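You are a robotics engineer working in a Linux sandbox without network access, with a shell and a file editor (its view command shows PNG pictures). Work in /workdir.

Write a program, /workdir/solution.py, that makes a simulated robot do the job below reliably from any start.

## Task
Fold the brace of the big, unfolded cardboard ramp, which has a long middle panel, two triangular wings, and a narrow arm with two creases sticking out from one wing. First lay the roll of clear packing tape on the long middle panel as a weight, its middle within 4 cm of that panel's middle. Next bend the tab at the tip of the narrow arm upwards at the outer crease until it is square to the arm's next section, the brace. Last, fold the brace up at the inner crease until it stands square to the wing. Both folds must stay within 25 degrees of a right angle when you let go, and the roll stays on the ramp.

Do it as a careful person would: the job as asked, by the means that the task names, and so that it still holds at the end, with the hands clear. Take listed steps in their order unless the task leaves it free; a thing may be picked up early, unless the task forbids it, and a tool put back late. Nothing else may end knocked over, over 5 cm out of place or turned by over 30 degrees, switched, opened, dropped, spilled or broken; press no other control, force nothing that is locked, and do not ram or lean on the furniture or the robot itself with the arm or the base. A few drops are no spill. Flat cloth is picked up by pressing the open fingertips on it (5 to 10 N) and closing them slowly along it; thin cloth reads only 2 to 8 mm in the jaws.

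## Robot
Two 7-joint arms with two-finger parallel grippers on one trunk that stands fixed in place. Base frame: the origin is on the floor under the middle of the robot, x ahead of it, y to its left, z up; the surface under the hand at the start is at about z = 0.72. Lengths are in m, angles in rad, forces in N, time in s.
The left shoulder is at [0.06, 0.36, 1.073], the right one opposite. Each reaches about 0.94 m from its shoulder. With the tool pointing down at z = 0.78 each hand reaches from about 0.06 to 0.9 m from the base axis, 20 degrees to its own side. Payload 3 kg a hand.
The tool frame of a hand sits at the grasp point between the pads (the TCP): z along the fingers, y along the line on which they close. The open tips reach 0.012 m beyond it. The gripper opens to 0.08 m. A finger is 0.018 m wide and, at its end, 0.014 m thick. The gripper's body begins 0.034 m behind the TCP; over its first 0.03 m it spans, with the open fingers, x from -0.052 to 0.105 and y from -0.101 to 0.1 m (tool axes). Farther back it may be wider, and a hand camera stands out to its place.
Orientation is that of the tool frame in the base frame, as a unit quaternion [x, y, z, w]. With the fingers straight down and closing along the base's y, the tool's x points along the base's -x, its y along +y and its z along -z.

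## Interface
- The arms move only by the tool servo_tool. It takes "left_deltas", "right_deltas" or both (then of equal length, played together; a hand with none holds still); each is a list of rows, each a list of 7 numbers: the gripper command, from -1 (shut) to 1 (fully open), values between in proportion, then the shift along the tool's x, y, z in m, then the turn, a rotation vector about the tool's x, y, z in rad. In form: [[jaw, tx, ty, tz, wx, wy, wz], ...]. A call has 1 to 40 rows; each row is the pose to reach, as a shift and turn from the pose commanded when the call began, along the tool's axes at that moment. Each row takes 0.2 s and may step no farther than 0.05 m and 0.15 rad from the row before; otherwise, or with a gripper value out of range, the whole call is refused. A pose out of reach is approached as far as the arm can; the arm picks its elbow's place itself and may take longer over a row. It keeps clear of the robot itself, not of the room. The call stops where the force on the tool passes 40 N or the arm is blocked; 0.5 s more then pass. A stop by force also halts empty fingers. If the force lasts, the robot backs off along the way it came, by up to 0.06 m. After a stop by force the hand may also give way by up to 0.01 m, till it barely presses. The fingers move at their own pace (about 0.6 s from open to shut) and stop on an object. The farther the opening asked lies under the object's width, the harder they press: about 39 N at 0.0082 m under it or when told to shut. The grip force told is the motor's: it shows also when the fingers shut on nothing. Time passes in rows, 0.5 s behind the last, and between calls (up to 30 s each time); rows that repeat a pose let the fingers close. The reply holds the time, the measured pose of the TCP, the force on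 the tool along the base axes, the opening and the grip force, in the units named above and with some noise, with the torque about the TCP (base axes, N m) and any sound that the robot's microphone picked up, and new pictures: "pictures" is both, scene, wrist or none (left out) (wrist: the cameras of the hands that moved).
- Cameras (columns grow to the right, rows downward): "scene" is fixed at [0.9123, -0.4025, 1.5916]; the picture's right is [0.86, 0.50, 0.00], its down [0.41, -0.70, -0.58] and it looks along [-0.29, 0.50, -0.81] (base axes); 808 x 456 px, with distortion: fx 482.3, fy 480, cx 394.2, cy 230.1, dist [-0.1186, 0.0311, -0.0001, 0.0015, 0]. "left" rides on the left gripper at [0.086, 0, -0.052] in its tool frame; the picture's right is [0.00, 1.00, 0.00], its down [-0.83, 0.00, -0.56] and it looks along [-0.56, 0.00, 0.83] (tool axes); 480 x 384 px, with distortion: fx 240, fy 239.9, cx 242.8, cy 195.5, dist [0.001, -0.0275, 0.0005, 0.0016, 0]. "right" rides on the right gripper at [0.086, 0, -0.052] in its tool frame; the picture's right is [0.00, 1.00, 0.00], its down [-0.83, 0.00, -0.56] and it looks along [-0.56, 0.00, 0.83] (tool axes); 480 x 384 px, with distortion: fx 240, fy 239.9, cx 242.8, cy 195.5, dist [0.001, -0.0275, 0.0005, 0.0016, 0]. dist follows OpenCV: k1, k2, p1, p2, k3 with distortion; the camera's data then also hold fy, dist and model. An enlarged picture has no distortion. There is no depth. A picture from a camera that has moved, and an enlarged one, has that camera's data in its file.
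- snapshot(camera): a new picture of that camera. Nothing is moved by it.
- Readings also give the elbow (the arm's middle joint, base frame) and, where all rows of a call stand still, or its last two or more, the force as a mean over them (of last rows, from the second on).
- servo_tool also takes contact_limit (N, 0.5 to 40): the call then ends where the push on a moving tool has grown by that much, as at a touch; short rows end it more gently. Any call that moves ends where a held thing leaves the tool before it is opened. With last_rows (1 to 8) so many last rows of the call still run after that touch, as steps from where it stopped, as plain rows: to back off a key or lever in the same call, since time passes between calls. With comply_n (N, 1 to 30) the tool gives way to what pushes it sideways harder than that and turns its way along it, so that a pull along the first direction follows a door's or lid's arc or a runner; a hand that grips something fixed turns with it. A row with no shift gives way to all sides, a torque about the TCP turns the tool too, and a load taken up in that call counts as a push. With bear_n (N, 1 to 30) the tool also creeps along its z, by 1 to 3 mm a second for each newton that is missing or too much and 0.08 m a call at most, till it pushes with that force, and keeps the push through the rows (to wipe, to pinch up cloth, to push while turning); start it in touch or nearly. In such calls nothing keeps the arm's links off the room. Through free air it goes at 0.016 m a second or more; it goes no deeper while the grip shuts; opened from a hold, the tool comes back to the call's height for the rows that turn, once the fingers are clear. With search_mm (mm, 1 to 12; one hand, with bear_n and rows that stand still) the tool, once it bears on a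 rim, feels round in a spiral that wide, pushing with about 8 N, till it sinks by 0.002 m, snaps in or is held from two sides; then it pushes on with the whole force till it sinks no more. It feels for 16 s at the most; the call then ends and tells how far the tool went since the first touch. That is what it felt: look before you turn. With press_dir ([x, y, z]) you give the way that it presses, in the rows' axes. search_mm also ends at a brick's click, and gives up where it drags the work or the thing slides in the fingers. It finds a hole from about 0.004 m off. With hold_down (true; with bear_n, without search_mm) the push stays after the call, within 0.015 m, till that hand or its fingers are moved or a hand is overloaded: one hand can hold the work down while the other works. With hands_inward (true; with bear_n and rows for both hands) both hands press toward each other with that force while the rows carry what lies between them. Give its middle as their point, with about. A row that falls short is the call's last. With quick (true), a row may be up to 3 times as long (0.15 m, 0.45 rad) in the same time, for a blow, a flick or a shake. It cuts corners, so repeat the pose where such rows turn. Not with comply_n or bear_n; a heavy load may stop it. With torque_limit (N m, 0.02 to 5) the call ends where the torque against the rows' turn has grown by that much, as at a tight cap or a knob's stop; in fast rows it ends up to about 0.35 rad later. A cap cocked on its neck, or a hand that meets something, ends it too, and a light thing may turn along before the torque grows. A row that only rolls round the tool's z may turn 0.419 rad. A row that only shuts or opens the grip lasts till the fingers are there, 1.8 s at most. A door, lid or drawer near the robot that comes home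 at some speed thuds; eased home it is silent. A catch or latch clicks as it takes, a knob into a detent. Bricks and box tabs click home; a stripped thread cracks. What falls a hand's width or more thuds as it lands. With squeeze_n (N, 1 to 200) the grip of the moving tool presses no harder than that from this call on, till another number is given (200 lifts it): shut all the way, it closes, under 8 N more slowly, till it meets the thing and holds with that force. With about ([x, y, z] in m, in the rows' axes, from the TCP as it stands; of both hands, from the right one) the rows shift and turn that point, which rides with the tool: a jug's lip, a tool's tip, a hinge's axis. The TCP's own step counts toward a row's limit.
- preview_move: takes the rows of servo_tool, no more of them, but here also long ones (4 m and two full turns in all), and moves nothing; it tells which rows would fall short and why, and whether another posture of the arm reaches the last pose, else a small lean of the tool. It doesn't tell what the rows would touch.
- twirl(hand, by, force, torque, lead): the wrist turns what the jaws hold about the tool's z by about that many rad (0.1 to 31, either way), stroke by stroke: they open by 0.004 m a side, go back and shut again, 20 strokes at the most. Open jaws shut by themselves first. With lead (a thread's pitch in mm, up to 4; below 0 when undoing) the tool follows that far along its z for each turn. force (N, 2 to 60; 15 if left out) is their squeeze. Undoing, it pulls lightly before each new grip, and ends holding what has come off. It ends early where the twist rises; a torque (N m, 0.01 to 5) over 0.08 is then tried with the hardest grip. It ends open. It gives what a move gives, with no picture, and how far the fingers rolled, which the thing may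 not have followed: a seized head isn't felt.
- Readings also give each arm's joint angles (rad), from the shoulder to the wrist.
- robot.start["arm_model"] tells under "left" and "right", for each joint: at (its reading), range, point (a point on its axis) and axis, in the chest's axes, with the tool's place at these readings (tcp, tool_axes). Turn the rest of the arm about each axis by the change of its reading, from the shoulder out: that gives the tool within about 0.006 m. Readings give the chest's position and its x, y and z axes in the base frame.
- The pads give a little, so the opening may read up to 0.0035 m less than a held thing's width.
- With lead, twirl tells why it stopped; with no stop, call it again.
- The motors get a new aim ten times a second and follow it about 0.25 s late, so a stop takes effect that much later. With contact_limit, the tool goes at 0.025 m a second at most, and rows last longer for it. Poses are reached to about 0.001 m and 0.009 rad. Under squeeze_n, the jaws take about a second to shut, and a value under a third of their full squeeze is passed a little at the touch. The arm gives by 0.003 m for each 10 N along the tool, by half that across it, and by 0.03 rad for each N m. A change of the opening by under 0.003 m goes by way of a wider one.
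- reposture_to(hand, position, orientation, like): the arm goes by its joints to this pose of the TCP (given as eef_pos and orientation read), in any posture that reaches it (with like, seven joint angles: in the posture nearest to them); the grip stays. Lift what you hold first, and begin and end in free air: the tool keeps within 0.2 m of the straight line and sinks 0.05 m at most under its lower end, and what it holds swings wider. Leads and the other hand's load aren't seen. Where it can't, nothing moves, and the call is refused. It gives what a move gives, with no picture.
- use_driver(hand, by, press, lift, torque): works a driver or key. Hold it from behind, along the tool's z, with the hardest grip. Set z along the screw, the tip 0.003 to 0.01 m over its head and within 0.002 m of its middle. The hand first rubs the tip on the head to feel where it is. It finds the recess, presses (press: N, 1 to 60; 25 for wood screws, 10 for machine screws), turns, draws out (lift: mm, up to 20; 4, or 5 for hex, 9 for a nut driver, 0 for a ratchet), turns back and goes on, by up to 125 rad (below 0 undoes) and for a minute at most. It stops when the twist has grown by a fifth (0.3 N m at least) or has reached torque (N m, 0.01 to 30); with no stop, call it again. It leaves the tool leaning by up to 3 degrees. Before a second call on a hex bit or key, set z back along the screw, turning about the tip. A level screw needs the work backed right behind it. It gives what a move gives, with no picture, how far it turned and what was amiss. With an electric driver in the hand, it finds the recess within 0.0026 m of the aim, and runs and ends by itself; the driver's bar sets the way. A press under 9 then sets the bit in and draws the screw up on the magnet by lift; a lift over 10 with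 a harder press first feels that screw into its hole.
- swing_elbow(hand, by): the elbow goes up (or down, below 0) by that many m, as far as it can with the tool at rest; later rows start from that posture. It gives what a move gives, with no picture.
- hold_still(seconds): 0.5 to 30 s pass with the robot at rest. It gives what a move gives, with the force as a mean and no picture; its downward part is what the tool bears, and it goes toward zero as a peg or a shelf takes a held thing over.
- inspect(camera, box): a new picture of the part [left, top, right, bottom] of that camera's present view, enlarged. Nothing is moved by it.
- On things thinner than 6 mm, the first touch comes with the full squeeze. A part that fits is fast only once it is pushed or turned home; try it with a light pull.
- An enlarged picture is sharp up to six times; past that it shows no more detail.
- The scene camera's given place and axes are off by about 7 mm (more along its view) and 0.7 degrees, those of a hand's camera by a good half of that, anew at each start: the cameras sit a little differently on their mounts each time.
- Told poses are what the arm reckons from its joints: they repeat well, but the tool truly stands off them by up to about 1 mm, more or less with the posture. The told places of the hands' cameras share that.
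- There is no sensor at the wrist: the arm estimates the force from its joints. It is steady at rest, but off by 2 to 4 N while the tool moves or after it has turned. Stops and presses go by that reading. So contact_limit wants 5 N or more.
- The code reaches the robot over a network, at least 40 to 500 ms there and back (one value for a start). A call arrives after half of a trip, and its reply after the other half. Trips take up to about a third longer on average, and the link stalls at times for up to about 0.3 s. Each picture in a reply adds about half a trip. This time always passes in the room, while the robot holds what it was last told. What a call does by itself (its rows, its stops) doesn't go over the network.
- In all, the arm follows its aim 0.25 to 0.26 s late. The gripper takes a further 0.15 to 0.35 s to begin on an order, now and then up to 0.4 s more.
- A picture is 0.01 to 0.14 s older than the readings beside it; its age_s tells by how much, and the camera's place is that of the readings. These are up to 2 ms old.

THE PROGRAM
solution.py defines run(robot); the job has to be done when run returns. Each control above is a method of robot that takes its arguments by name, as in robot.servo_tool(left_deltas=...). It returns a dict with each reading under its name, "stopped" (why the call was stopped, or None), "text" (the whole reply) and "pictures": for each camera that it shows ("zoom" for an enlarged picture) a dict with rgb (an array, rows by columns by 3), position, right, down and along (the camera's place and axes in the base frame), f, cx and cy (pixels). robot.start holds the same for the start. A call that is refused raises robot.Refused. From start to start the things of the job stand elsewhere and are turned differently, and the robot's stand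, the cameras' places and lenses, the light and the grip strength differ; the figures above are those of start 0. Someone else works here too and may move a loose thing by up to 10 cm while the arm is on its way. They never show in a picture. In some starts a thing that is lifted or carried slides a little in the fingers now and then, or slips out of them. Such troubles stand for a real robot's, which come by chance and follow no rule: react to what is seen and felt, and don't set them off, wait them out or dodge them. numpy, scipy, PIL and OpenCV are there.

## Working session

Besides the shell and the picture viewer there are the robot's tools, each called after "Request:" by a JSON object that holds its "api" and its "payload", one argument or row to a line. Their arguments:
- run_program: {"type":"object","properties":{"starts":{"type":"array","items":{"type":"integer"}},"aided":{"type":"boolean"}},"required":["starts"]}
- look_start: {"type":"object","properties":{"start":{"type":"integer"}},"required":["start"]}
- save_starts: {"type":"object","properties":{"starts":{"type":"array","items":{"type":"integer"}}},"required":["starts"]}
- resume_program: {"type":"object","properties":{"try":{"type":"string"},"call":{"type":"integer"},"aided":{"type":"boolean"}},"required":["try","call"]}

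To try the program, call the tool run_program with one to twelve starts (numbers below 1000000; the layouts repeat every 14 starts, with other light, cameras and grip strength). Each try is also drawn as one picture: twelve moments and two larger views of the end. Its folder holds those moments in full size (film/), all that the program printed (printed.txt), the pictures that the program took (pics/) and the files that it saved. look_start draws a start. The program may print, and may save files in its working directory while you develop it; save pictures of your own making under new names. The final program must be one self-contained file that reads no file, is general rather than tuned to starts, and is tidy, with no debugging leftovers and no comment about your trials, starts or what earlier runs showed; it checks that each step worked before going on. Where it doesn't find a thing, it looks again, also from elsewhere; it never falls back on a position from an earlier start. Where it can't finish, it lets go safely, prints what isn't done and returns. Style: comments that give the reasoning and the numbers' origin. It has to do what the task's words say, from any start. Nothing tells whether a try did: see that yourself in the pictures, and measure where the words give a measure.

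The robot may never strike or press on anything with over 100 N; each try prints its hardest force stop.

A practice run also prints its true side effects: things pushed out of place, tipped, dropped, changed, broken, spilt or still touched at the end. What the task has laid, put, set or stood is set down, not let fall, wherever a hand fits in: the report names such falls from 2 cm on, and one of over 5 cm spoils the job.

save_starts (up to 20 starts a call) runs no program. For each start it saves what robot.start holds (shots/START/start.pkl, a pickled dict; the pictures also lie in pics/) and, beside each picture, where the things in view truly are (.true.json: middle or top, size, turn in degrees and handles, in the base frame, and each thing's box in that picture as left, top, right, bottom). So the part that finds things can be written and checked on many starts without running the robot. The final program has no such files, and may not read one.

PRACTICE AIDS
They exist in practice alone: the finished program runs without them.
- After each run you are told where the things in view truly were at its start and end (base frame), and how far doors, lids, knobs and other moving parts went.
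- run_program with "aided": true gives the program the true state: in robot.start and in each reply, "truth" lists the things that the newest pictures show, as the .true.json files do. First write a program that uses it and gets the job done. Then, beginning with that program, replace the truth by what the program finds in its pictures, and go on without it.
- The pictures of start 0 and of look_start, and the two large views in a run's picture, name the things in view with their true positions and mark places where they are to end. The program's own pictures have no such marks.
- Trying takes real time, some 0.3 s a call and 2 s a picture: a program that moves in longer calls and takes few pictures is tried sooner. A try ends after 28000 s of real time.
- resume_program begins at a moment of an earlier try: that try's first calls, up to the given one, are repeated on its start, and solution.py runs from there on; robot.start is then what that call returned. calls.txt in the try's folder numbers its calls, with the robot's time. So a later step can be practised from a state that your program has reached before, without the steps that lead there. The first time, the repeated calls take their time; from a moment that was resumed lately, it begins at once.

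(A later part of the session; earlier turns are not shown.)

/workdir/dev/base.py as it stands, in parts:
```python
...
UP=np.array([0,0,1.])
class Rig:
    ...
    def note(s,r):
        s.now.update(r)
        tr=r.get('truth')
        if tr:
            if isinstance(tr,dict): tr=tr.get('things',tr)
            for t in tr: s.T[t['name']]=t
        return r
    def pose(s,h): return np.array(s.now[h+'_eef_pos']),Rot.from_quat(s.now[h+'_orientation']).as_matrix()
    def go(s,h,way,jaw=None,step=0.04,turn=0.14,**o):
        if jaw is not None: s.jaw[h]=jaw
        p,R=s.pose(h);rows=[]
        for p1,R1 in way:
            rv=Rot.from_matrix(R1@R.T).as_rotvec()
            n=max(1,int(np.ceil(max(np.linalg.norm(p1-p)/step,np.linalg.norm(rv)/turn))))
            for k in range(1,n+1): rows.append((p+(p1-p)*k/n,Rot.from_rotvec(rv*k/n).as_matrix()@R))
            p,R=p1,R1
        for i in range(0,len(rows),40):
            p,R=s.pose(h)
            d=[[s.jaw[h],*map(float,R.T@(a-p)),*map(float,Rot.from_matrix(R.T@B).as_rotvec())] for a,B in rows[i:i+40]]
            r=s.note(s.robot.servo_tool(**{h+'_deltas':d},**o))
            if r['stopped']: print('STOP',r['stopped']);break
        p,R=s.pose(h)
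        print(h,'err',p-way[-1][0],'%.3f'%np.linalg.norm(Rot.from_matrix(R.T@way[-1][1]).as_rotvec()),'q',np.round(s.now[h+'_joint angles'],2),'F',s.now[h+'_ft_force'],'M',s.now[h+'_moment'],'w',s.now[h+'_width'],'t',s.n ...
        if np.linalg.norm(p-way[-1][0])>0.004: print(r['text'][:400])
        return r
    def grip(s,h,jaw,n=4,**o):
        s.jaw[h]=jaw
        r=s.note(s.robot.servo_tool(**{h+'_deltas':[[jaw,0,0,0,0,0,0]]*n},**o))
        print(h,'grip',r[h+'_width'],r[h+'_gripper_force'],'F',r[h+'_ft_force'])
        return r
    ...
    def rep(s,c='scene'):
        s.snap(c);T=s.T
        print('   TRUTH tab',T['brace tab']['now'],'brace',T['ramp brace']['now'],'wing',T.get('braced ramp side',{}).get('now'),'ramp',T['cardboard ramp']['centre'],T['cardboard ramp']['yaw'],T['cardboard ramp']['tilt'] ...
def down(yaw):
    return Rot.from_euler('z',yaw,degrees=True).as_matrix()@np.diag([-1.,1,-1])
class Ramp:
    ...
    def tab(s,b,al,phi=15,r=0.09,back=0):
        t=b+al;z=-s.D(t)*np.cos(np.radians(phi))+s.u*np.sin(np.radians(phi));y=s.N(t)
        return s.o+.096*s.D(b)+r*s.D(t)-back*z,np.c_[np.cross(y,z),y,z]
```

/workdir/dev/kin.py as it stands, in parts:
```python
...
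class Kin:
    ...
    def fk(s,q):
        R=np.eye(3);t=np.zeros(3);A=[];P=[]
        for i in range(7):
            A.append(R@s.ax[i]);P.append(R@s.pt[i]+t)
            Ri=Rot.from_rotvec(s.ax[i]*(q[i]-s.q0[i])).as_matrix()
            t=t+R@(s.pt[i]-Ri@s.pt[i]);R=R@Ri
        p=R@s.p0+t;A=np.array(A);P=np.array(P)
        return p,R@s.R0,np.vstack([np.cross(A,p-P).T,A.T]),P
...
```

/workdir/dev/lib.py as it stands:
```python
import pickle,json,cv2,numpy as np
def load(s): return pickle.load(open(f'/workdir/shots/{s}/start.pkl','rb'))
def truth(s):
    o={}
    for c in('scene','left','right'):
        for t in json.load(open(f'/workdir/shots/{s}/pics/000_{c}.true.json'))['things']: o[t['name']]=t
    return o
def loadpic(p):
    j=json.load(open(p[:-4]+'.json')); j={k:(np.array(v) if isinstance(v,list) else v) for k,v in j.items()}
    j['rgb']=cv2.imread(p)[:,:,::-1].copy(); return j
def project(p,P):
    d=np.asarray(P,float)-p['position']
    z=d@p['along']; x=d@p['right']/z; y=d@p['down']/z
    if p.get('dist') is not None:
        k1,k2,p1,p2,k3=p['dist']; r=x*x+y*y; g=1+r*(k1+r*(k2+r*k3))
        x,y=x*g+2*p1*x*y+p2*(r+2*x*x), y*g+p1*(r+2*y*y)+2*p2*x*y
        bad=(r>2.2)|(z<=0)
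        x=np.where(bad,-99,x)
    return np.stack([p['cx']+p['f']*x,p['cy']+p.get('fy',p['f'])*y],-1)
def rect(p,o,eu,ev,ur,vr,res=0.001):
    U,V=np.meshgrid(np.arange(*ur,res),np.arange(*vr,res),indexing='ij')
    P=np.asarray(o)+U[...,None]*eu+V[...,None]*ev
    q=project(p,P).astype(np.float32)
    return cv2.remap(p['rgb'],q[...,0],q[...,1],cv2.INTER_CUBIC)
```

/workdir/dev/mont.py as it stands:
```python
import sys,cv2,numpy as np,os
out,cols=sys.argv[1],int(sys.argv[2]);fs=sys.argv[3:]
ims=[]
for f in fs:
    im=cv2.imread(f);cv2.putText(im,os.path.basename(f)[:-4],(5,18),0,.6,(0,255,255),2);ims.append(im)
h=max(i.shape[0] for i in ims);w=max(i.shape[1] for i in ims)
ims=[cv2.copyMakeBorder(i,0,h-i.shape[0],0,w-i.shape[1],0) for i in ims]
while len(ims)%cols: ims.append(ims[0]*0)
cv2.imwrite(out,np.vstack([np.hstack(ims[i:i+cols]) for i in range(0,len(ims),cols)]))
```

```bash
cd /workdir; cat runs/003_start7/printed.txt | cut -c1-220 | head -60
```

```text
right err [-0.0006 -0.0005 -0.0003] 0.006 q [ 0.04  0.61  0.23  1.62 -0.17  0.92 -1.94] F [-0.5, 2.9, -0.6] M [-0.07, -0.32, 0.05] w 0.048 t 4.0
right err [-0.      0.0008  0.0005] 0.010 q [ 0.05  0.75  0.21  1.62 -0.2   0.8  -1.92] F [0.2, 2.9, -2.0] M [-0.02, -0.27, 0.0] w 0.048 t 5.0
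right err [ 0.0004  0.0001 -0.0001] 0.003 q [ 0.06  0.8   0.2   1.61 -0.21  0.76 -1.92] F [-0.2, 1.5, -2.2] M [0.23, -0.32, -0.09] w 0.048 t 5.9
right err [-0.     -0.0006 -0.0001] 0.003 q [ 0.06  0.82  0.2   1.6  -0.22  0.74 -1.92] F [0.1, 2.7, -2.5] M [0.06, -0.25, 0.07] w 0.048 t 6.7
right err [ 0.0004  0.0005 -0.0003] 0.006 q [ 0.07  0.91  0.18  1.57 -0.24  0.68 -1.9 ] F [-0.4, -0.5, 1.1] M [0.02, 0.01, -0.07] w 0.048 t 8.9
right grip 0.0152 20.9 F [0.7, 0.3, 1.9]
right err [-0.      0.0004 -0.0003] 0.007 q [ 0.06  0.84  0.2   1.59 -0.23  0.74 -1.91] F [0.6, 0.9, -2.7] M [-0.15, 0.15, 0.2] w 0.0148 t 12.1
bear [0.4, -0.1, -1.8]
   TRUTH tab 24.0 brace 16.8 wing 0.0 ramp [0.705, 0.162, 0.736] -83.0 0 roll [0.764, -0.172, 0.754] 1 piv [0.566, -0.026, 0.738]
STOP stopped in row 9 (right hand): the held thing left the tool; the commanded pose is now the measured one
right err [ 0.0371 -0.1042  0.0004] 0.008 q [ 0.29  0.84  0.21  1.59 -0.23  0.74 -1.67] F [0.5, 0.9, 1.2] M [0.0, -0.01, -0.11] w 0.0 t 15.7
clock: 15.7
left_eef_pos: [0.5527, 0.1855, 1.0713]
left_orientation: [0.0, 1.0, 0.0, 0.001]
left_ft_force: [-0.7, 0.4, 0.8]
left_moment: [0.13, 0.03, -0.02]
left_width: 0.08
left_gripper_force: 0.1
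left_joint angles: [0.248, -0.072, 0.094, 2.154, 0.005, 1.059, 0.337]
left_elbow: [0.1152, 0.3381, 1.3939]
right_eef_pos: [0.6765, -0.0455, 0.7854]
right_orientation: [0.908, -0.419, -0.001, 0.0]
right_
   TRUTH tab 48.9 brace 11.7 wing -0.0 ramp [0.702, 0.167, 0.736] -87.0 0 roll [0.71, -0.111, 0.748] 4 piv [0.551, -0.011, 0.738]
right err [ 0.0018 -0.0024  0.    ] 0.003 q [ 0.45  0.95  0.22  1.44 -0.25  0.78 -1.51] F [0.4, -0.6, 0.7] M [0.28, 0.02, 0.02] w 0.0 t 22.2
right grip 0.0476 0.1 F [0.4, -0.6, 0.8]
right err [ 0.0001 -0.001   0.    ] 0.003 q [-0.04  0.92  0.93  1.44 -0.77  1.17 -1.26] F [0.3, 0.3, -0.8] M [0.11, 0.0, 0.01] w 0.0476 t 26.4
   TRUTH tab 48.9 brace 11.7 wing -0.0 ramp [0.702, 0.167, 0.736] -87.0 0 roll [0.71, -0.111, 0.748] 4 piv [0.551, -0.011, 0.738]
right err [ 0.0003  0.0003 -0.0009] 0.006 q [-0.7   0.1   0.83  2.18 -0.09  0.89  0.18] F [-0.7, -1.3, 3.7] M [-0.04, 0.3, 0.06] w 0.0476 t 30.6
left err [ 0.0012 -0.0003  0.0008] 0.002 q [ 0.5   0.93  0.14  1.   -0.12  1.21  0.63] F [0.0, -2.1, 0.2] M [0.14, 0.1, -0.17] w 0.048 t 33.1
left err [-0.0002  0.0002 -0.0004] 0.002 q [ 0.5   1.02  0.13  1.05 -0.13  1.07  0.63] F [-1.0, -2.4, 1.4] M [0.22, 0.07, -0.35] w 0.048 t 34.3
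left err [-0.0007  0.0001 -0.0005] 0.002 q [ 0.5   1.07  0.13  1.04 -0.13  1.03  0.63] F [1.2, -2.6, 0.2] M [0.43, 0.33, -0.11] w 0.048 t 35.2
left err [ 0.0002 -0.0001  0.001 ] 0.003 q [ 0.51  1.09  0.13  1.03 -0.13  1.03  0.63] F [0.0, -0.8, 2.1] M [0.11, -0.03, -0.04] w 0.048 t 36.0
left err [-0.0001 -0.0002 -0.0006] 0.006 q [ 0.51  1.18  0.12  0.98 -0.13  0.99  0.64] F [1.4, -1.6, -2.3] M [0.13, 0.14, -0.06] w 0.048 t 38.3
left grip 0.0148 21.2 F [1.0, -1.8, -1.7]
left err [-0.0003  0.0002  0.0002] 0.003 q [ 0.51  1.14  0.12  1.01 -0.13  1.    0.63] F [1.1, -0.8, -4.4] M [0.19, 0.2, -0.12] w 0.0148 t 41.3
bear [0.0, -1.7, -3.9]
   TRUTH tab 48.9 brace 11.7 wing -0.0 ramp [0.702, 0.167, 0.736] -87.0 0 roll [0.71, -0.11, 0.765] 4 piv [0.551, -0.011, 0.738]
left err [ 0.     -0.0002 -0.0007] 0.007 q [ 0.14  0.76  0.1   1.73 -0.11  0.66  0.29] F [-0.1, -0.6, -0.8] M [0.18, 0.12, -0.14] w 0.0148 t 45.3
   TRUTH tab 48.9 brace 11.1 wing 0.0 ramp [0.701, 0.173, 0.736] -87.0 0 roll [0.706, 0.162, 0.765] 3 piv [0.551, -0.005, 0.738]
STOP stopped in row 3 (left hand): the force on the tool changed by as much as was asked; the commanded pose now lies on the row's line, as far along as the tool got
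left err [ 0.0009 -0.0002  0.0157] 0.003 q [ 0.14  0.77  0.1   1.73 -0.11  0.66  0.3 ] F [-0.3, -1.0, 0.2] M [0.1, 0.13, 0.21] w 0.0148 t 46.6
clock: 46.6
left_eef_pos: [0.7059, 0.2068, 0.7817]
left_orientation: [0.001, 1.0, -0.001, -0.001]
left_ft_force: [-0.3, -1.0, 0.2]
left_moment: [0.1, 0.13, 0.21]
left_width: 0.0148
left_gripper_force: 20.7
left_joint angles: [0.141, 0.766, 0.099, 1.728, -0.108, 0.656, 0.297]
left_elbow: [0.334, 0.3129, 1.244]
right_eef_pos: [0.6, -0.2992, 0.9995]
right_orientation: [0.0, 1.0, -0.001, 0.002]
right_
left grip 0.0476 0.1 F [-1.7, -0.9, -0.9]
left err [-0.0012 -0.0001  0.0007] 0.003 q [ 0.12  0.51  0.12  1.75 -0.07  0.88  0.28] F [0.7, -0.1, 0.5] M [-0.14, 0.1, 0.08] w 0.0476 t 49.9
   TRUTH tab 48.8 brace 11.1 wing 0.0 ramp [0.701, 0.173, 0.736] -87.0 0 roll [0.705, 0.162, 0.762] 0 piv [0.551, -0.005, 0.738]
left err [-0.001  -0.001  -0.0015] 0.009 q [-0.03 -0.15  0.05  2.31  0.01  0.98  0.02] F [-0.5, 0.5, -1.5] M [0.17, 0.05, 0.12] w 0.0476 t 52.1
right err [-0.0007  0.0001  0.0003] 0.004 q [-0.83  0.44  1.18  2.52  0.66  0.06 -0.4 ] F [1.6, -2.3, 5.7] M [-0.27, 0.67, 0.08] w 0.0476 t 53.9
right err [ 0.0011 -0.0007  0.0001] 0.004 q [-0.57  0.62  0.96  2.43  0.6  -0.06 -0.39] F [1.7, -1.6, 4.6] M [-0.38, 0.56, 0.05] w 0.0476 t 55.5
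```

```bash
cd /workdir/dev; cat > k4.py <<'E'
from kin import *
import sys
np.set_printoptions(precision=2,suppress=True,linewidth=200)
d=load(0)
a=np.radians(7);eu=np.array([np.cos(a),np.sin(a),0]);ev=np.array([-np.sin(a),np.cos(a),0]);ez=np.array([0,0,1.])
def D(t): t=np.radians(t);return -ev*np.cos(t)+ez*np.sin(t)
def N(t): t=np.radians(t);return ev*np.sin(t)+ez*np.cos(t)
def ik0(K,p,R,q,n):
    for k in range(n):
        pp,RR,J,_=K.fk(q)
        e=np.r_[p-pp,Rot.from_matrix(R@RR.T).as_rotvec()]
        if abs(e).max()<2e-4:break
        dq=J.T@np.linalg.solve(J@J.T+1e-4*np.eye(6),e);dq*=min(1,0.3/(abs(dq).max()+1e-9))
        q=np.clip(q+dq,K.lim[:,0],K.lim[:,1])
    return q,abs(e).max()
def run(K,poses):
    q=K.q0.copy();p0,R0=K.p0,K.R0;p1,R1=poses[0];rv=Rot.from_matrix(R1@R0.T).as_rotvec()
    for f in np.linspace(0,1,14): q,e=ik0(K,p0+(p1-p0)*f,Rot.from_rotvec(rv*f).as_matrix()@R0,q,8)
    Q=[];E=[];S=[]
    for p,R in poses:
        q,e=ik0(K,p,R,q,10);Q.append(q);E.append(e);S.append(np.linalg.svd(K.fk(q)[2])[1][-1])
    Q=np.array(Q);m=np.minimum(Q-K.lim[:,0],K.lim[:,1]-Q).min(0)
    return 'err %.3f marg %.2f(j%d) step %.2f sv %.3f q4min %.2f '%(max(E),m.min(),m.argmin()+1,abs(np.diff(Q,axis=0)).max(),min(S),Q[:,3].min())+str(Q[0])+str(Q[-1])
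C=([.755,.162],[.755,.212],[.655,.162],[.655,.262])
def P(c,L,phi):
    o=np.r_[c,.738]-.161*eu-.17*ev;P=[]
    for b,al in L:
        t=b+al;z=-D(t)*np.cos(np.radians(phi))+eu*np.sin(np.radians(phi));y=N(t);R=np.c_[np.cross(y,z),y,z]
        P.append((o+.096*D(b)+.09*D(t),R))
    return P
K=Kin(d,'right')
for phi in(-20,-10,0,15):
    for c in C: print('R tab',phi,c,run(K,P(c,[(17,x) for x in range(24,106,8)],phi)))
K=Kin(d,'left')
for phi in(-20,-10,0,15):
    for c in C: print('L brace',phi,c,run(K,P(c,[(x,88) for x in range(15,89,8)],phi)))
E
python3 k4.py
```

```text
R tab -20 [0.755, 0.162] err 0.000 marg 0.83(j2) step 0.14 sv 0.112 q4min 1.28 [-0.16  0.8   0.29  1.65  0.6   1.26 -0.54][ 0.63  0.9  -0.08  1.28 -0.24  1.53  0.61]
R tab -20 [0.755, 0.212] err 0.000 marg 0.70(j2) step 0.17 sv 0.081 q4min 1.04 [-0.11  0.82  0.33  1.64  0.62  1.21 -0.49][ 0.67  1.02 -0.07  1.04 -0.21  1.65  0.63]
R tab -20 [0.655, 0.162] err 0.000 marg 0.92(j4) step 0.17 sv 0.166 q4min 1.73 [-0.15  0.57  0.27  2.06  0.73  1.13 -0.69][ 0.64  0.64  0.01  1.73 -0.26  1.37  0.75]
R tab -20 [0.655, 0.262] err 0.000 marg 0.89(j2) step 0.17 sv 0.124 q4min 1.38 [-0.05  0.62  0.37  2.01  0.78  1.02 -0.58][ 0.76  0.83  0.01  1.38 -0.19  1.54  0.8 ]
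R tab -10 [0.755, 0.162] err 0.000 marg 0.95(j2) step 0.16 sv 0.139 q4min 1.49 [-0.19  0.71  0.32  1.82  0.73  1.05 -0.63][ 0.7   0.78 -0.15  1.49 -0.3   1.3   0.64]
R tab -10 [0.755, 0.212] err 0.000 marg 0.85(j2) step 0.16 sv 0.116 q4min 1.31 [-0.14  0.74  0.36  1.8   0.75  0.99 -0.58][ 0.74  0.88 -0.14  1.31 -0.26  1.39  0.66]
R tab -10 [0.655, 0.162] err 0.000 marg 0.79(j4) step 0.21 sv 0.181 q4min 1.88 [-0.16  0.5   0.29  2.18  0.9   0.97 -0.8 ][ 0.71  0.56 -0.04  1.88 -0.36  1.18  0.81]
R tab -10 [0.655, 0.262] err 0.000 marg 0.89(j4) step 0.21 sv 0.145 q4min 1.55 [-0.07  0.56  0.41  2.13  0.96  0.84 -0.7 ][ 0.84  0.74 -0.06  1.55 -0.26  1.35  0.83]
R tab 0 [0.755, 0.162] err 0.000 marg 1.02(j4) step 0.19 sv 0.158 q4min 1.67 [-0.22  0.65  0.36  1.95  0.9   0.86 -0.76][ 0.82  0.71 -0.27  1.67 -0.35  1.06  0.68]
R tab 0 [0.755, 0.212] err 0.000 marg 0.94(j2) step 0.19 sv 0.140 q4min 1.52 [-0.18  0.68  0.41  1.93  0.92  0.79 -0.71][ 0.86  0.79 -0.26  1.52 -0.3   1.15  0.7 ]
R tab 0 [0.655, 0.162] err 0.000 marg 0.67(j4) step 0.27 sv 0.190 q4min 2.01 [-0.17  0.44  0.32  2.28  1.12  0.82 -0.95][ 0.84  0.5  -0.16  2.01 -0.45  1.    0.87]
R tab 0 [0.655, 0.262] err 0.000 marg 0.80(j4) step 0.27 sv 0.162 q4min 1.71 [-0.09  0.51  0.46  2.21  1.2   0.67 -0.88][ 0.99  0.67 -0.2   1.71 -0.31  1.15  0.87]
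R tab 15 [0.755, 0.162] err 0.000 marg 0.82(j6) step 0.27 sv 0.144 q4min 1.91 [-0.29  0.61  0.47  2.08  1.26  0.61 -1.04][ 1.24  0.75 -0.71  1.91 -0.21  0.68  0.64]
R tab 15 [0.755, 0.212] err 0.000 marg 0.81(j6) step 0.27 sv 0.140 q4min 1.77 [-0.26  0.65  0.55  2.05  1.28  0.51 -1.02][ 1.25  0.81 -0.67  1.77 -0.18  0.78  0.66]
R tab 15 [0.655, 0.162] err 0.000 marg 0.55(j4) step 0.46 sv 0.087 q4min 2.20 [-0.18  0.4   0.37  2.38  1.55  0.67 -1.27][ 1.53  0.61 -0.84  2.2  -0.25  0.62  0.78]
R tab 15 [0.655, 0.262] err 0.000 marg 0.67(j6) step 0.44 sv 0.084 q4min 1.91 [-0.12  0.49  0.55  2.27  1.7   0.49 -1.28][ 1.53  0.75 -0.76  1.91 -0.11  0.81  0.77]
L brace -20 [0.755, 0.162] err 0.000 marg 0.63(j2) step 0.19 sv 0.110 q4min 1.27 [0.41 0.92 0.27 1.27 0.2  1.11 0.57][-0.52  1.09  0.83  1.81  0.9   1.03 -0.84]
L brace -20 [0.755, 0.212] err 0.000 marg 0.72(j2) step 0.18 sv 0.130 q4min 1.43 [0.34 0.83 0.26 1.43 0.23 1.06 0.49][-0.54  1.01  0.72  1.83  0.94  1.15 -0.88]
L brace -20 [0.655, 0.162] err 0.000 marg 0.81(j2) step 0.23 sv 0.162 q4min 1.73 [0.41 0.68 0.32 1.73 0.27 0.87 0.57][-0.58  0.92  0.83  2.15  1.09  0.98 -1.06]
L brace -20 [0.655, 0.262] err 0.000 marg 0.79(j4) step 0.22 sv 0.185 q4min 1.97 [0.31 0.52 0.28 1.97 0.34 0.84 0.39][-0.5   0.73  0.51  2.17  1.11  1.3  -1.13]
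L brace -10 [0.755, 0.162] err 0.000 marg 0.49(j2) step 0.21 sv 0.132 q4min 1.45 [0.43 0.83 0.26 1.45 0.12 0.86 0.63][-0.72  1.24  1.04  1.96  0.85  0.71 -0.87]
L brace -10 [0.755, 0.212] err 0.000 marg 0.64(j2) step 0.21 sv 0.150 q4min 1.60 [0.36 0.74 0.25 1.6  0.16 0.82 0.54][-0.72  1.09  0.92  1.97  0.96  0.88 -0.93]
L brace -10 [0.655, 0.162] err 0.000 marg 0.49(j2) step 0.26 sv 0.153 q4min 1.85 [0.45 0.61 0.31 1.85 0.17 0.66 0.67][-0.88  1.24  1.11  2.28  0.94  0.55 -1.05]
L brace -10 [0.655, 0.262] err 0.000 marg 0.70(j4) step 0.27 sv 0.168 q4min 2.09 [0.33 0.46 0.28 2.09 0.28 0.61 0.46][-0.67  0.74  0.67  2.28  1.23  1.12 -1.2 ]
L brace 0 [0.755, 0.162] err 0.000 marg 0.10(j2) step 0.22 sv 0.150 q4min 1.60 [0.46 0.76 0.23 1.6  0.01 0.64 0.73][-0.93  1.63  1.24  2.11  0.39  0.28 -0.66]
L brace 0 [0.755, 0.212] err 0.000 marg 0.26(j2) step 0.22 sv 0.157 q4min 1.74 [0.4  0.68 0.23 1.74 0.06 0.59 0.64][-0.99  1.46  1.18  2.13  0.61  0.42 -0.8 ]
L brace 0 [0.655, 0.162] err 0.013 marg 0.00(j2) step 0.28 sv 0.151 q4min 1.95 [0.5  0.57 0.27 1.95 0.01 0.46 0.83][-1.13  1.73  1.15  2.44  0.07  0.08 -0.51]
L brace 0 [0.655, 0.262] err 0.000 marg 0.48(j2) step 0.31 sv 0.128 q4min 2.19 [0.37 0.43 0.27 2.19 0.16 0.39 0.59][-1.2   1.25  1.13  2.43  0.89  0.5  -1.09]
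L brace 15 [0.755, 0.162] err 0.176 marg 0.00(j2) step 0.26 sv 0.159 q4min 1.74 [ 0.58  0.71  0.1   1.74 -0.26  0.36  1.03][-1.01  1.73  1.15  2.19 -0.74 -0.11  0.18]
L brace 15 [0.755, 0.212] err 0.164 marg 0.00(j2) step 0.27 sv 0.168 q4min 1.88 [ 0.52  0.64  0.1   1.88 -0.22  0.29  0.94][-1.16  1.73  1.15  2.27 -0.5  -0.02 -0.04]
L brace 15 [0.655, 0.162] err 0.096 marg 0.00(j6) step 0.32 sv 0.084 q4min 2.05 [ 0.67  0.54  0.08  2.05 -0.42  0.24  1.28][-0.93  1.68  0.89  2.35 -1.19 -0.47  0.67]
L brace 15 [0.655, 0.262] err 0.002 marg 0.00(j6) step 0.41 sv 0.031 q4min 2.23 [ 0.56  0.41  0.05  2.3  -0.33  0.1   1.08][-1.04  1.5   0.78  2.23 -1.8  -0.58  1.33]
```

```bash
cd /workdir; P=runs/003_start7/pics; ls $P | grep png | tr '\n' ' ' | cut -c1-900; python3 dev/mont.py dev/o.png 3 $(ls $P/*_right.png | sed -n '4,7p') $(ls $P/*_left.png | sed -n '5,9p')
```

```text
000_left.png 000_right.png 000_scene.png 001_right.png 002_right.png 003_right.png 005_right.png 007_right.png 007_scene.png 008_right.png 008_scene.png 010_scene.png 011_right.png 011_scene.png 012_scene.png 016_right.png 016_scene.png 017_scene.png 019_left.png 021_left.png 022_left.png 023_left.png 026_left.png 026_scene.png 027_left.png 027_scene.png 029_scene.png 030_left.png 030_scene.png 031_scene.png 034_left.png 034_scene.png 035_scene.png 036_left.png 037_right.png 037_scene.png 038_right.png 040_scene.png 041_right.png 042_scene.png 045_scene.png 047_scene.png 050_scene.png 051_right.png 051_scene.png 052_right.png 054_scene.png 055_right.png 056_scene.png 059_scene.png 061_scene.png 064_scene.png 065_right.png 065_scene.png 066_right.png 068_scene.png 069_right.png 070_scene.png 073_scene.png 075_scene.png 078_scene.png 079_right.png 079_scene.png 080_right.png 082_scene.png 
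```

View /workdir/dev/o.png

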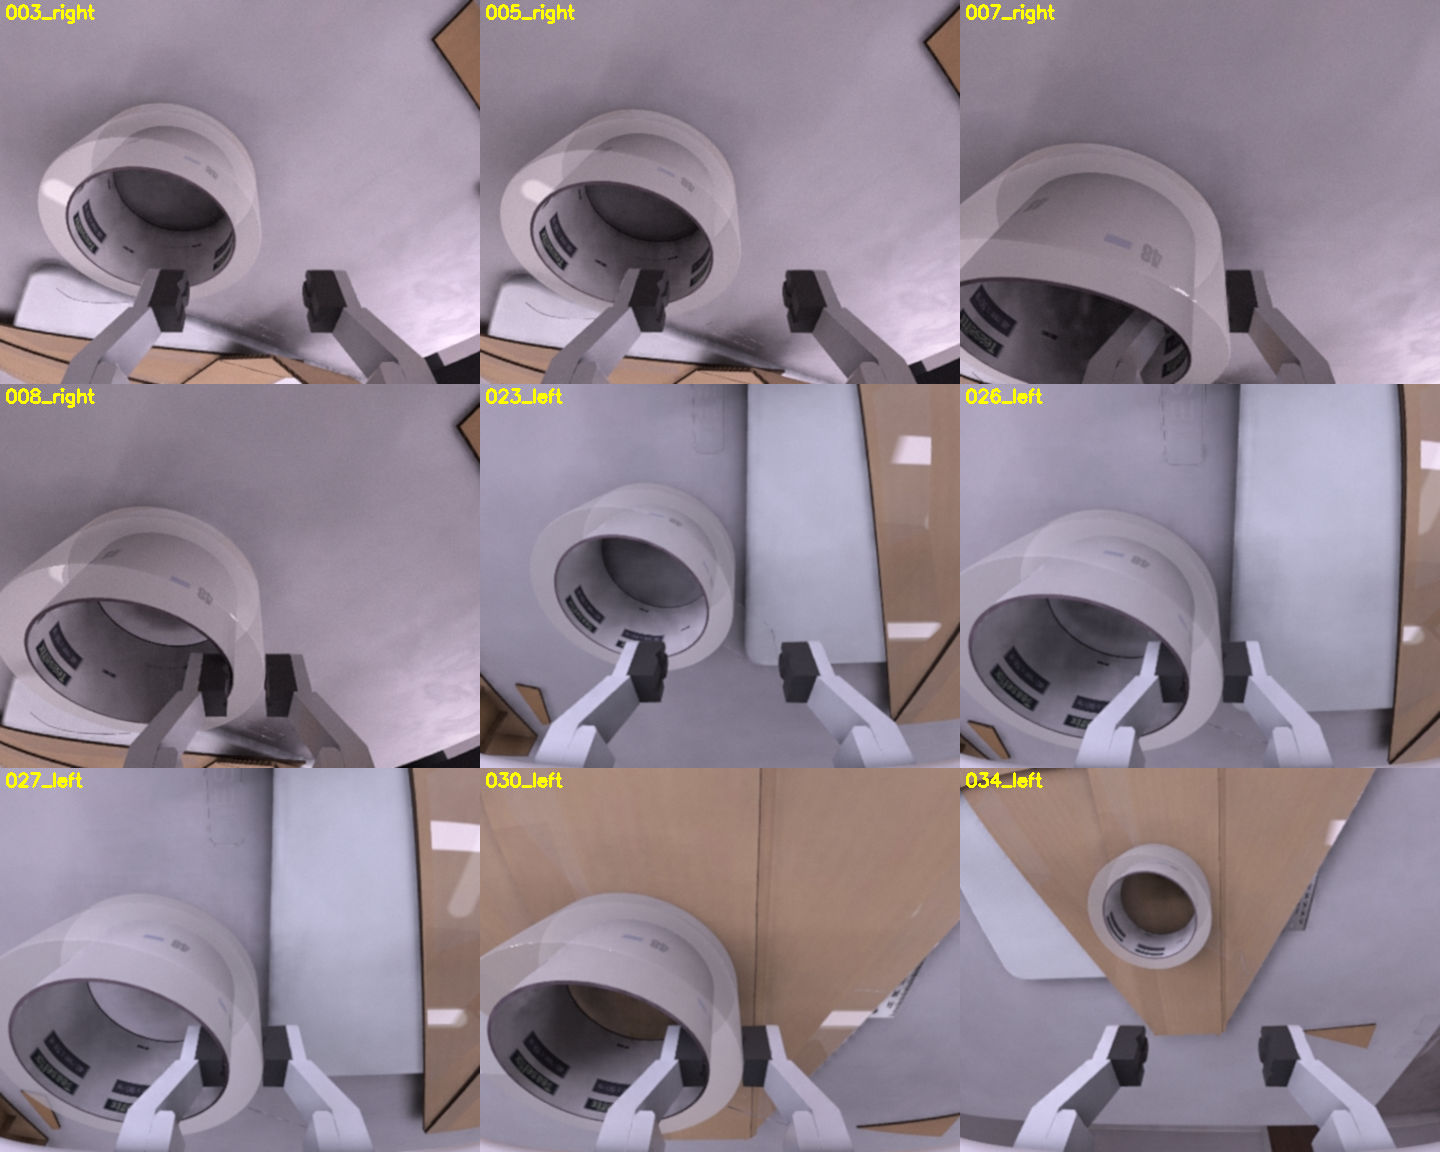

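Request:
{"api": "save_starts", "payload": {
  "starts": [100,101,102,103,104,105,106,107,108,109,110,111,112,113,900014,900015,900016,900017,900018,900019]
}}

```text
shots/100: start.pkl, pics/000_scene.true.json, pics/000_right.true.json, pics/000_left.true.json
shots/101: start.pkl, pics/000_scene.true.json, pics/000_right.true.json, pics/000_left.true.json
shots/102: start.pkl, pics/000_scene.true.json, pics/000_right.true.json, pics/000_left.true.json
shots/103: start.pkl, pics/000_scene.true.json, pics/000_right.true.json, pics/000_left.true.json
shots/104: start.pkl, pics/000_scene.true.json, pics/000_right.true.json, pics/000_left.true.json
shots/105: start.pkl, pics/000_scene.true.json, pics/000_right.true.json, pics/000_left.true.json
shots/106: start.pkl, pics/000_scene.true.json, pics/000_right.true.json, pics/000_left.true.json
shots/107: start.pkl, pics/000_scene.true.json, pics/000_right.true.json, pics/000_left.true.json
shots/108: start.pkl, pics/000_scene.true.json, pics/000_right.true.json, pics/000_left.true.json
shots/109: start.pkl, pics/000_scene.true.json, pics/000_right.true.json, pics/000_left.true.json
shots/110: start.pkl, pics/000_scene.true.json, pics/000_right.true.json, pics/000_left.true.json
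shots/111: start.pkl, pics/000_scene.true.json, pics/000_right.true.json, pics/000_left.true.json
shots/112: start.pkl, pics/000_scene.true.json, pics/000_right.true.json, pics/000_left.true.json
shots/113: start.pkl, pics/000_scene.true.json, pics/000_right.true.json, pics/000_left.true.json
shots/900014: start.pkl, pics/000_scene.true.json, pics/000_right.true.json, pics/000_left.true.json
shots/900015: start.pkl, pics/000_scene.true.json, pics/000_right.true.json, pics/000_left.true.json
shots/900016: start.pkl, pics/000_scene.true.json, pics/000_right.true.json, pics/000_left.true.json
shots/900017: start.pkl, pics/000_scene.true.json, pics/000_right.true.json, pics/000_left.true.json
shots/900018: start.pkl, pics/000_scene.true.json, pics/000_right.true.json, pics/000_left.true.json
shots/900019: start.pkl, pics/000_scene.true.json, pics/000_right.true.json, pics/000_left.true.json
```

```bash
cd /workdir/dev; python3 - <<'E'
from lib import *
import os
for s in sorted(map(int,os.listdir('/workdir/shots')))[14:]:
    T=truth(s);d=load(s);print(s,s%14,T['packing tape roll']['centre'],T['packing tape roll']['yaw'],T['cardboard ramp']['centre'],T['cardboard ramp']['yaw'],T['brace tab']['now'],T['ramp brace']['now'],d['left_eef_pos'],d['pictures']['scene']['position'],d['pictures']['scene']['f'],d['pictures']['left']['f'],T.get('loose tape end',{}).get('centre'),T.get('loose tape end',{}).get('pivot'),T.get('loose tape end',{}).get('handles'))
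E
cd ..; python3 - <<'E'
s=open('dev/base.py').read()
s=s.replace("            for t in tr: s.T[t['name']]=t\n","            for t in tr: s.T[t['name']]=t\n        if r.get('pictures'): s.log.append((r['pictures'],dict(s.T),{k:v for k,v in r.items() if k not in('pictures','truth')}))\n")
s=s.replace("s.T={}; ","s.T={}; s.log=[]; ")
s=s.replace("print(r['text'][:400])","print(r['text'][-600:])")
open('dev/base.py','w').write(s)
E
cat > dev/e2.py <<'E'
import pickle
def run(robot):
    g=Rig(robot)
    try: main(robot,g)
    finally: pickle.dump(g.log,open('log.pkl','wb'))
def main(robot,g):
    rp=Ramp(g.T)
    def at(u,v,z): return np.r_[(rp.c+u*rp.u+v*rp.v)[:2],z]
    PL=(np.array([.45,.45,1.05]),down(0));PR=(np.array([.45,-.42,1.05]),down(0))
    def turn(h,p,y0,y1,**o):
        p0=g.pose(h)[0]
        g.go(h,[(p0+(p-p0)*f,down(y0+(y1-y0)*f)) for f in(.25,.5,.75,1)],**o)
    def views(h):
        s=1 if h=='right' else -1
        g.go(h,[(at(-.22,-.12 if h=='right' else -.05,1.05),down(7))],pictures='wrist',jaw=1)
        turn(h,at(-.07,-.22 if h=='right' else -.1,1.0),7,7+90*s,pictures='wrist')
        turn(h,at(-.07,-.2 if h=='right' else -.16,1.0),7+90*s,7+180*s,pictures='wrist')
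        turn(h,(PR if h=='right' else PL)[0],7+180*s,0)
    g.go('right',[PR]);views('left');views('right')
    b0=g.T['ramp brace']['now'];a0=g.T['brace tab']['now']
    g.go('right',[rp.tab(b0,a0,-5,back=0.12)],jaw=0.2,pictures='both')
    g.go('right',[rp.tab(b0,a0,-5,back=0.05)],jaw=0.2,pictures='wrist')
    g.go('right',[rp.tab(b0,a0,-5)],step=0.015,pictures='wrist')
    g.grip('right',-1);g.rep()
    g.go('right',[rp.tab(b0,a,-5) for a in np.linspace(a0,90,20)[1:]],pictures='wrist');g.rep()
    g.grip('right',.2)
    g.go('right',[rp.tab(b0,90,-5,back=0.12)]);g.rep()
    g.go('right',[PR]);views('left');g.rep()
    b0=g.T['ramp brace']['now'];a0=g.T['brace tab']['now'];rp=Ramp(g.T)
    g.go('left',[rp.tab(b0,a0,-20,back=0.12)],jaw=0.2,pictures='both')
    g.go('left',[rp.tab(b0,a0,-20,back=0.05)],jaw=0.2,pictures='wrist')
    g.go('left',[rp.tab(b0,a0,-20)],step=0.015,pictures='wrist')
    g.grip('left',-1);g.rep()
    g.go('left',[rp.tab(b,88,-20) for b in np.linspace(b0,50,10)[1:]],pictures='wrist');g.rep()
    g.go('left',[rp.tab(b,87,-20) for b in np.linspace(50,86,10)[1:]],pictures='wrist');g.rep()
    g.note(robot.inspect(camera='scene',box=[200,80,600,380]))
    g.grip('left',-.3);g.rep()
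    p,R=rp.tab(86,87,-20,back=0.045)
    g.go('left',[(p,R),(p+UP*.12,R)],step=0.02);g.rep()
    g.go('left',[PL]);views('right');views('left');g.note(robot.hold_still(seconds=20));g.rep()
E
cat dev/base.py dev/e2.py > solution.py
```

```text
100 2 [0.785, -0.129, 0.744] 174.0 [0.705, 0.212, 0.736] -83.0 24.0 16.8 [0.5758, 0.2658, 1.0388] [ 1.1259 -0.0786  1.5543] 469.3 240.0 None None None
101 3 [0.81, -0.119, 0.744] -30.0 [0.705, 0.212, 0.736] -83.0 24.0 16.8 [0.5223, 0.183, 1.0899] [ 1.1242 -0.0115  1.5721] 432.1 240.0 None None None
102 4 [0.862, -0.153, 0.744] -87.0 [0.755, 0.162, 0.736] -83.0 24.0 16.8 [0.5515, 0.1573, 1.056] [1.2929 0.1136 1.4231] 428.6 240.0 None None None
103 5 [0.709, -0.148, 0.744] -16.0 [0.655, 0.162, 0.736] -83.0 24.0 16.8 [0.5357, 0.0962, 1.0579] [ 1.1482 -0.2295  1.4652] 480.2 240.0 None None None
104 6 [0.846, -0.117, 0.744] -47.0 [0.705, 0.212, 0.736] -83.0 24.0 16.8 [0.4837, 0.1822, 0.9982] [ 1.4363 -0.3243  1.7227] 562.6 240.0 None None None
105 7 [0.766, -0.173, 0.744] -55.0 [0.705, 0.162, 0.736] -83.0 24.0 16.8 [0.5475, 0.1332, 1.0552] [ 1.0324 -0.5456  1.4698] 507.1 240.0 None None None
106 8 [0.896, -0.202, 0.744] 6.0 [0.755, 0.162, 0.736] -83.0 24.0 16.8 [0.5631, 0.1537, 1.0211] [ 0.9883 -0.5032  1.5479] 458.4 240.0 None None None
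107 9 [0.719, -0.185, 0.744] 78.0 [0.655, 0.212, 0.736] -83.0 24.0 16.8 [0.4955, 0.1461, 1.0769] [ 1.1919 -0.1212  1.4522] 463.1 240.0 [0.666, -0.233, 0.744] [0.698, -0.234, 0.744] [[0.643, -0.231, 0.755]]
108 10 [0.75, -0.154, 0.744] 103.0 [0.655, 0.162, 0.736] -83.0 24.0 16.8 [0.5353, 0.129, 1.0853] [ 1.259  -0.2901  1.8133] 562.6 240.0 [0.723, -0.22, 0.744] [0.752, -0.207, 0.744] [[0.701, -0.228, 0.755]]
109 11 [0.823, -0.133, 0.744] 2.0 [0.705, 0.212, 0.736] -83.0 24.0 16.8 [0.5739, 0.167, 1.0446] [ 1.1386 -0.3129  1.4747] 458.0 240.0 None None None
110 12 [0.845, -0.174, 0.744] 76.0 [0.755, 0.212, 0.736] -83.0 24.0 16.8 [0.6267, 0.1647, 1.0478] [1.1128 0.3814 1.5299] 444.7 240.0 [0.791, -0.22, 0.744] [0.822, -0.222, 0.744] [[0.767, -0.217, 0.755]]
111 13 [0.726, -0.234, 0.744] 114.0 [0.655, 0.162, 0.736] -83.0 24.0 16.8 [0.5333, 0.1307, 1.0738] [ 1.1749 -0.4971  1.8216] 562.6 240.0 [0.712, -0.304, 0.744] [0.738, -0.286, 0.744] [[0.692, -0.316, 0.755]]
112 0 [0.817, -0.09, 0.744] -96.0 [0.755, 0.212, 0.736] -83.0 24.0 16.8 [0.5468, 0.2556, 1.0778] [1.1918 0.0202 1.5595] 429.9 240.0 None None None
113 1 [0.68, -0.05, 0.744] -98.0 [0.655, 0.262, 0.736] -83.0 24.0 16.8 [0.4649, 0.2752, 1.0605] [1.2732 0.1006 1.3252] 452.2 240.0 None None None
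900014 10 [0.75, -0.154, 0.744] 103.0 [0.655, 0.162, 0.736] -83.0 24.0 16.8 [0.5929, 0.22, 1.0081] [ 1.3199 -0.2444  1.7873] 562.6 240.0 [0.723, -0.22, 0.744] [0.752, -0.207, 0.744] [[0.701, -0.228, 0.755]]
900015 11 [0.823, -0.133, 0.744] 2.0 [0.705, 0.212, 0.736] -83.0 24.0 16.8 [0.63, 0.1783, 1.0704] [ 1.0198 -0.3225  1.5716] 458.1 240.0 None None None
900016 12 [0.845, -0.174, 0.744] 76.0 [0.755, 0.212, 0.736] -83.0 24.0 16.8 [0.6324, 0.2308, 1.0285] [1.0019 0.3713 1.6046] 457.5 240.0 [0.791, -0.22, 0.744] [0.822, -0.222, 0.744] [[0.767, -0.217, 0.755]]
900017 13 [0.726, -0.234, 0.744] 114.0 [0.655, 0.162, 0.736] -83.0 24.0 16.8 [0.5811, 0.1552, 1.001] [0.868  0.599  1.3482] 506.1 240.0 None None None
900018 0 [0.817, -0.09, 0.744] -96.0 [0.755, 0.212, 0.736] -83.0 24.0 16.8 [0.5472, 0.1975, 0.9975] [ 1.3265 -0.5619  1.691 ] 562.6 240.0 None None None
900019 1 [0.68, -0.05, 0.744] -98.0 [0.655, 0.262, 0.736] -83.0 24.0 16.8 [0.619, 0.3132, 1.09] [ 0.9939 -0.173   1.5906] 516.0 240.0 None None None
```

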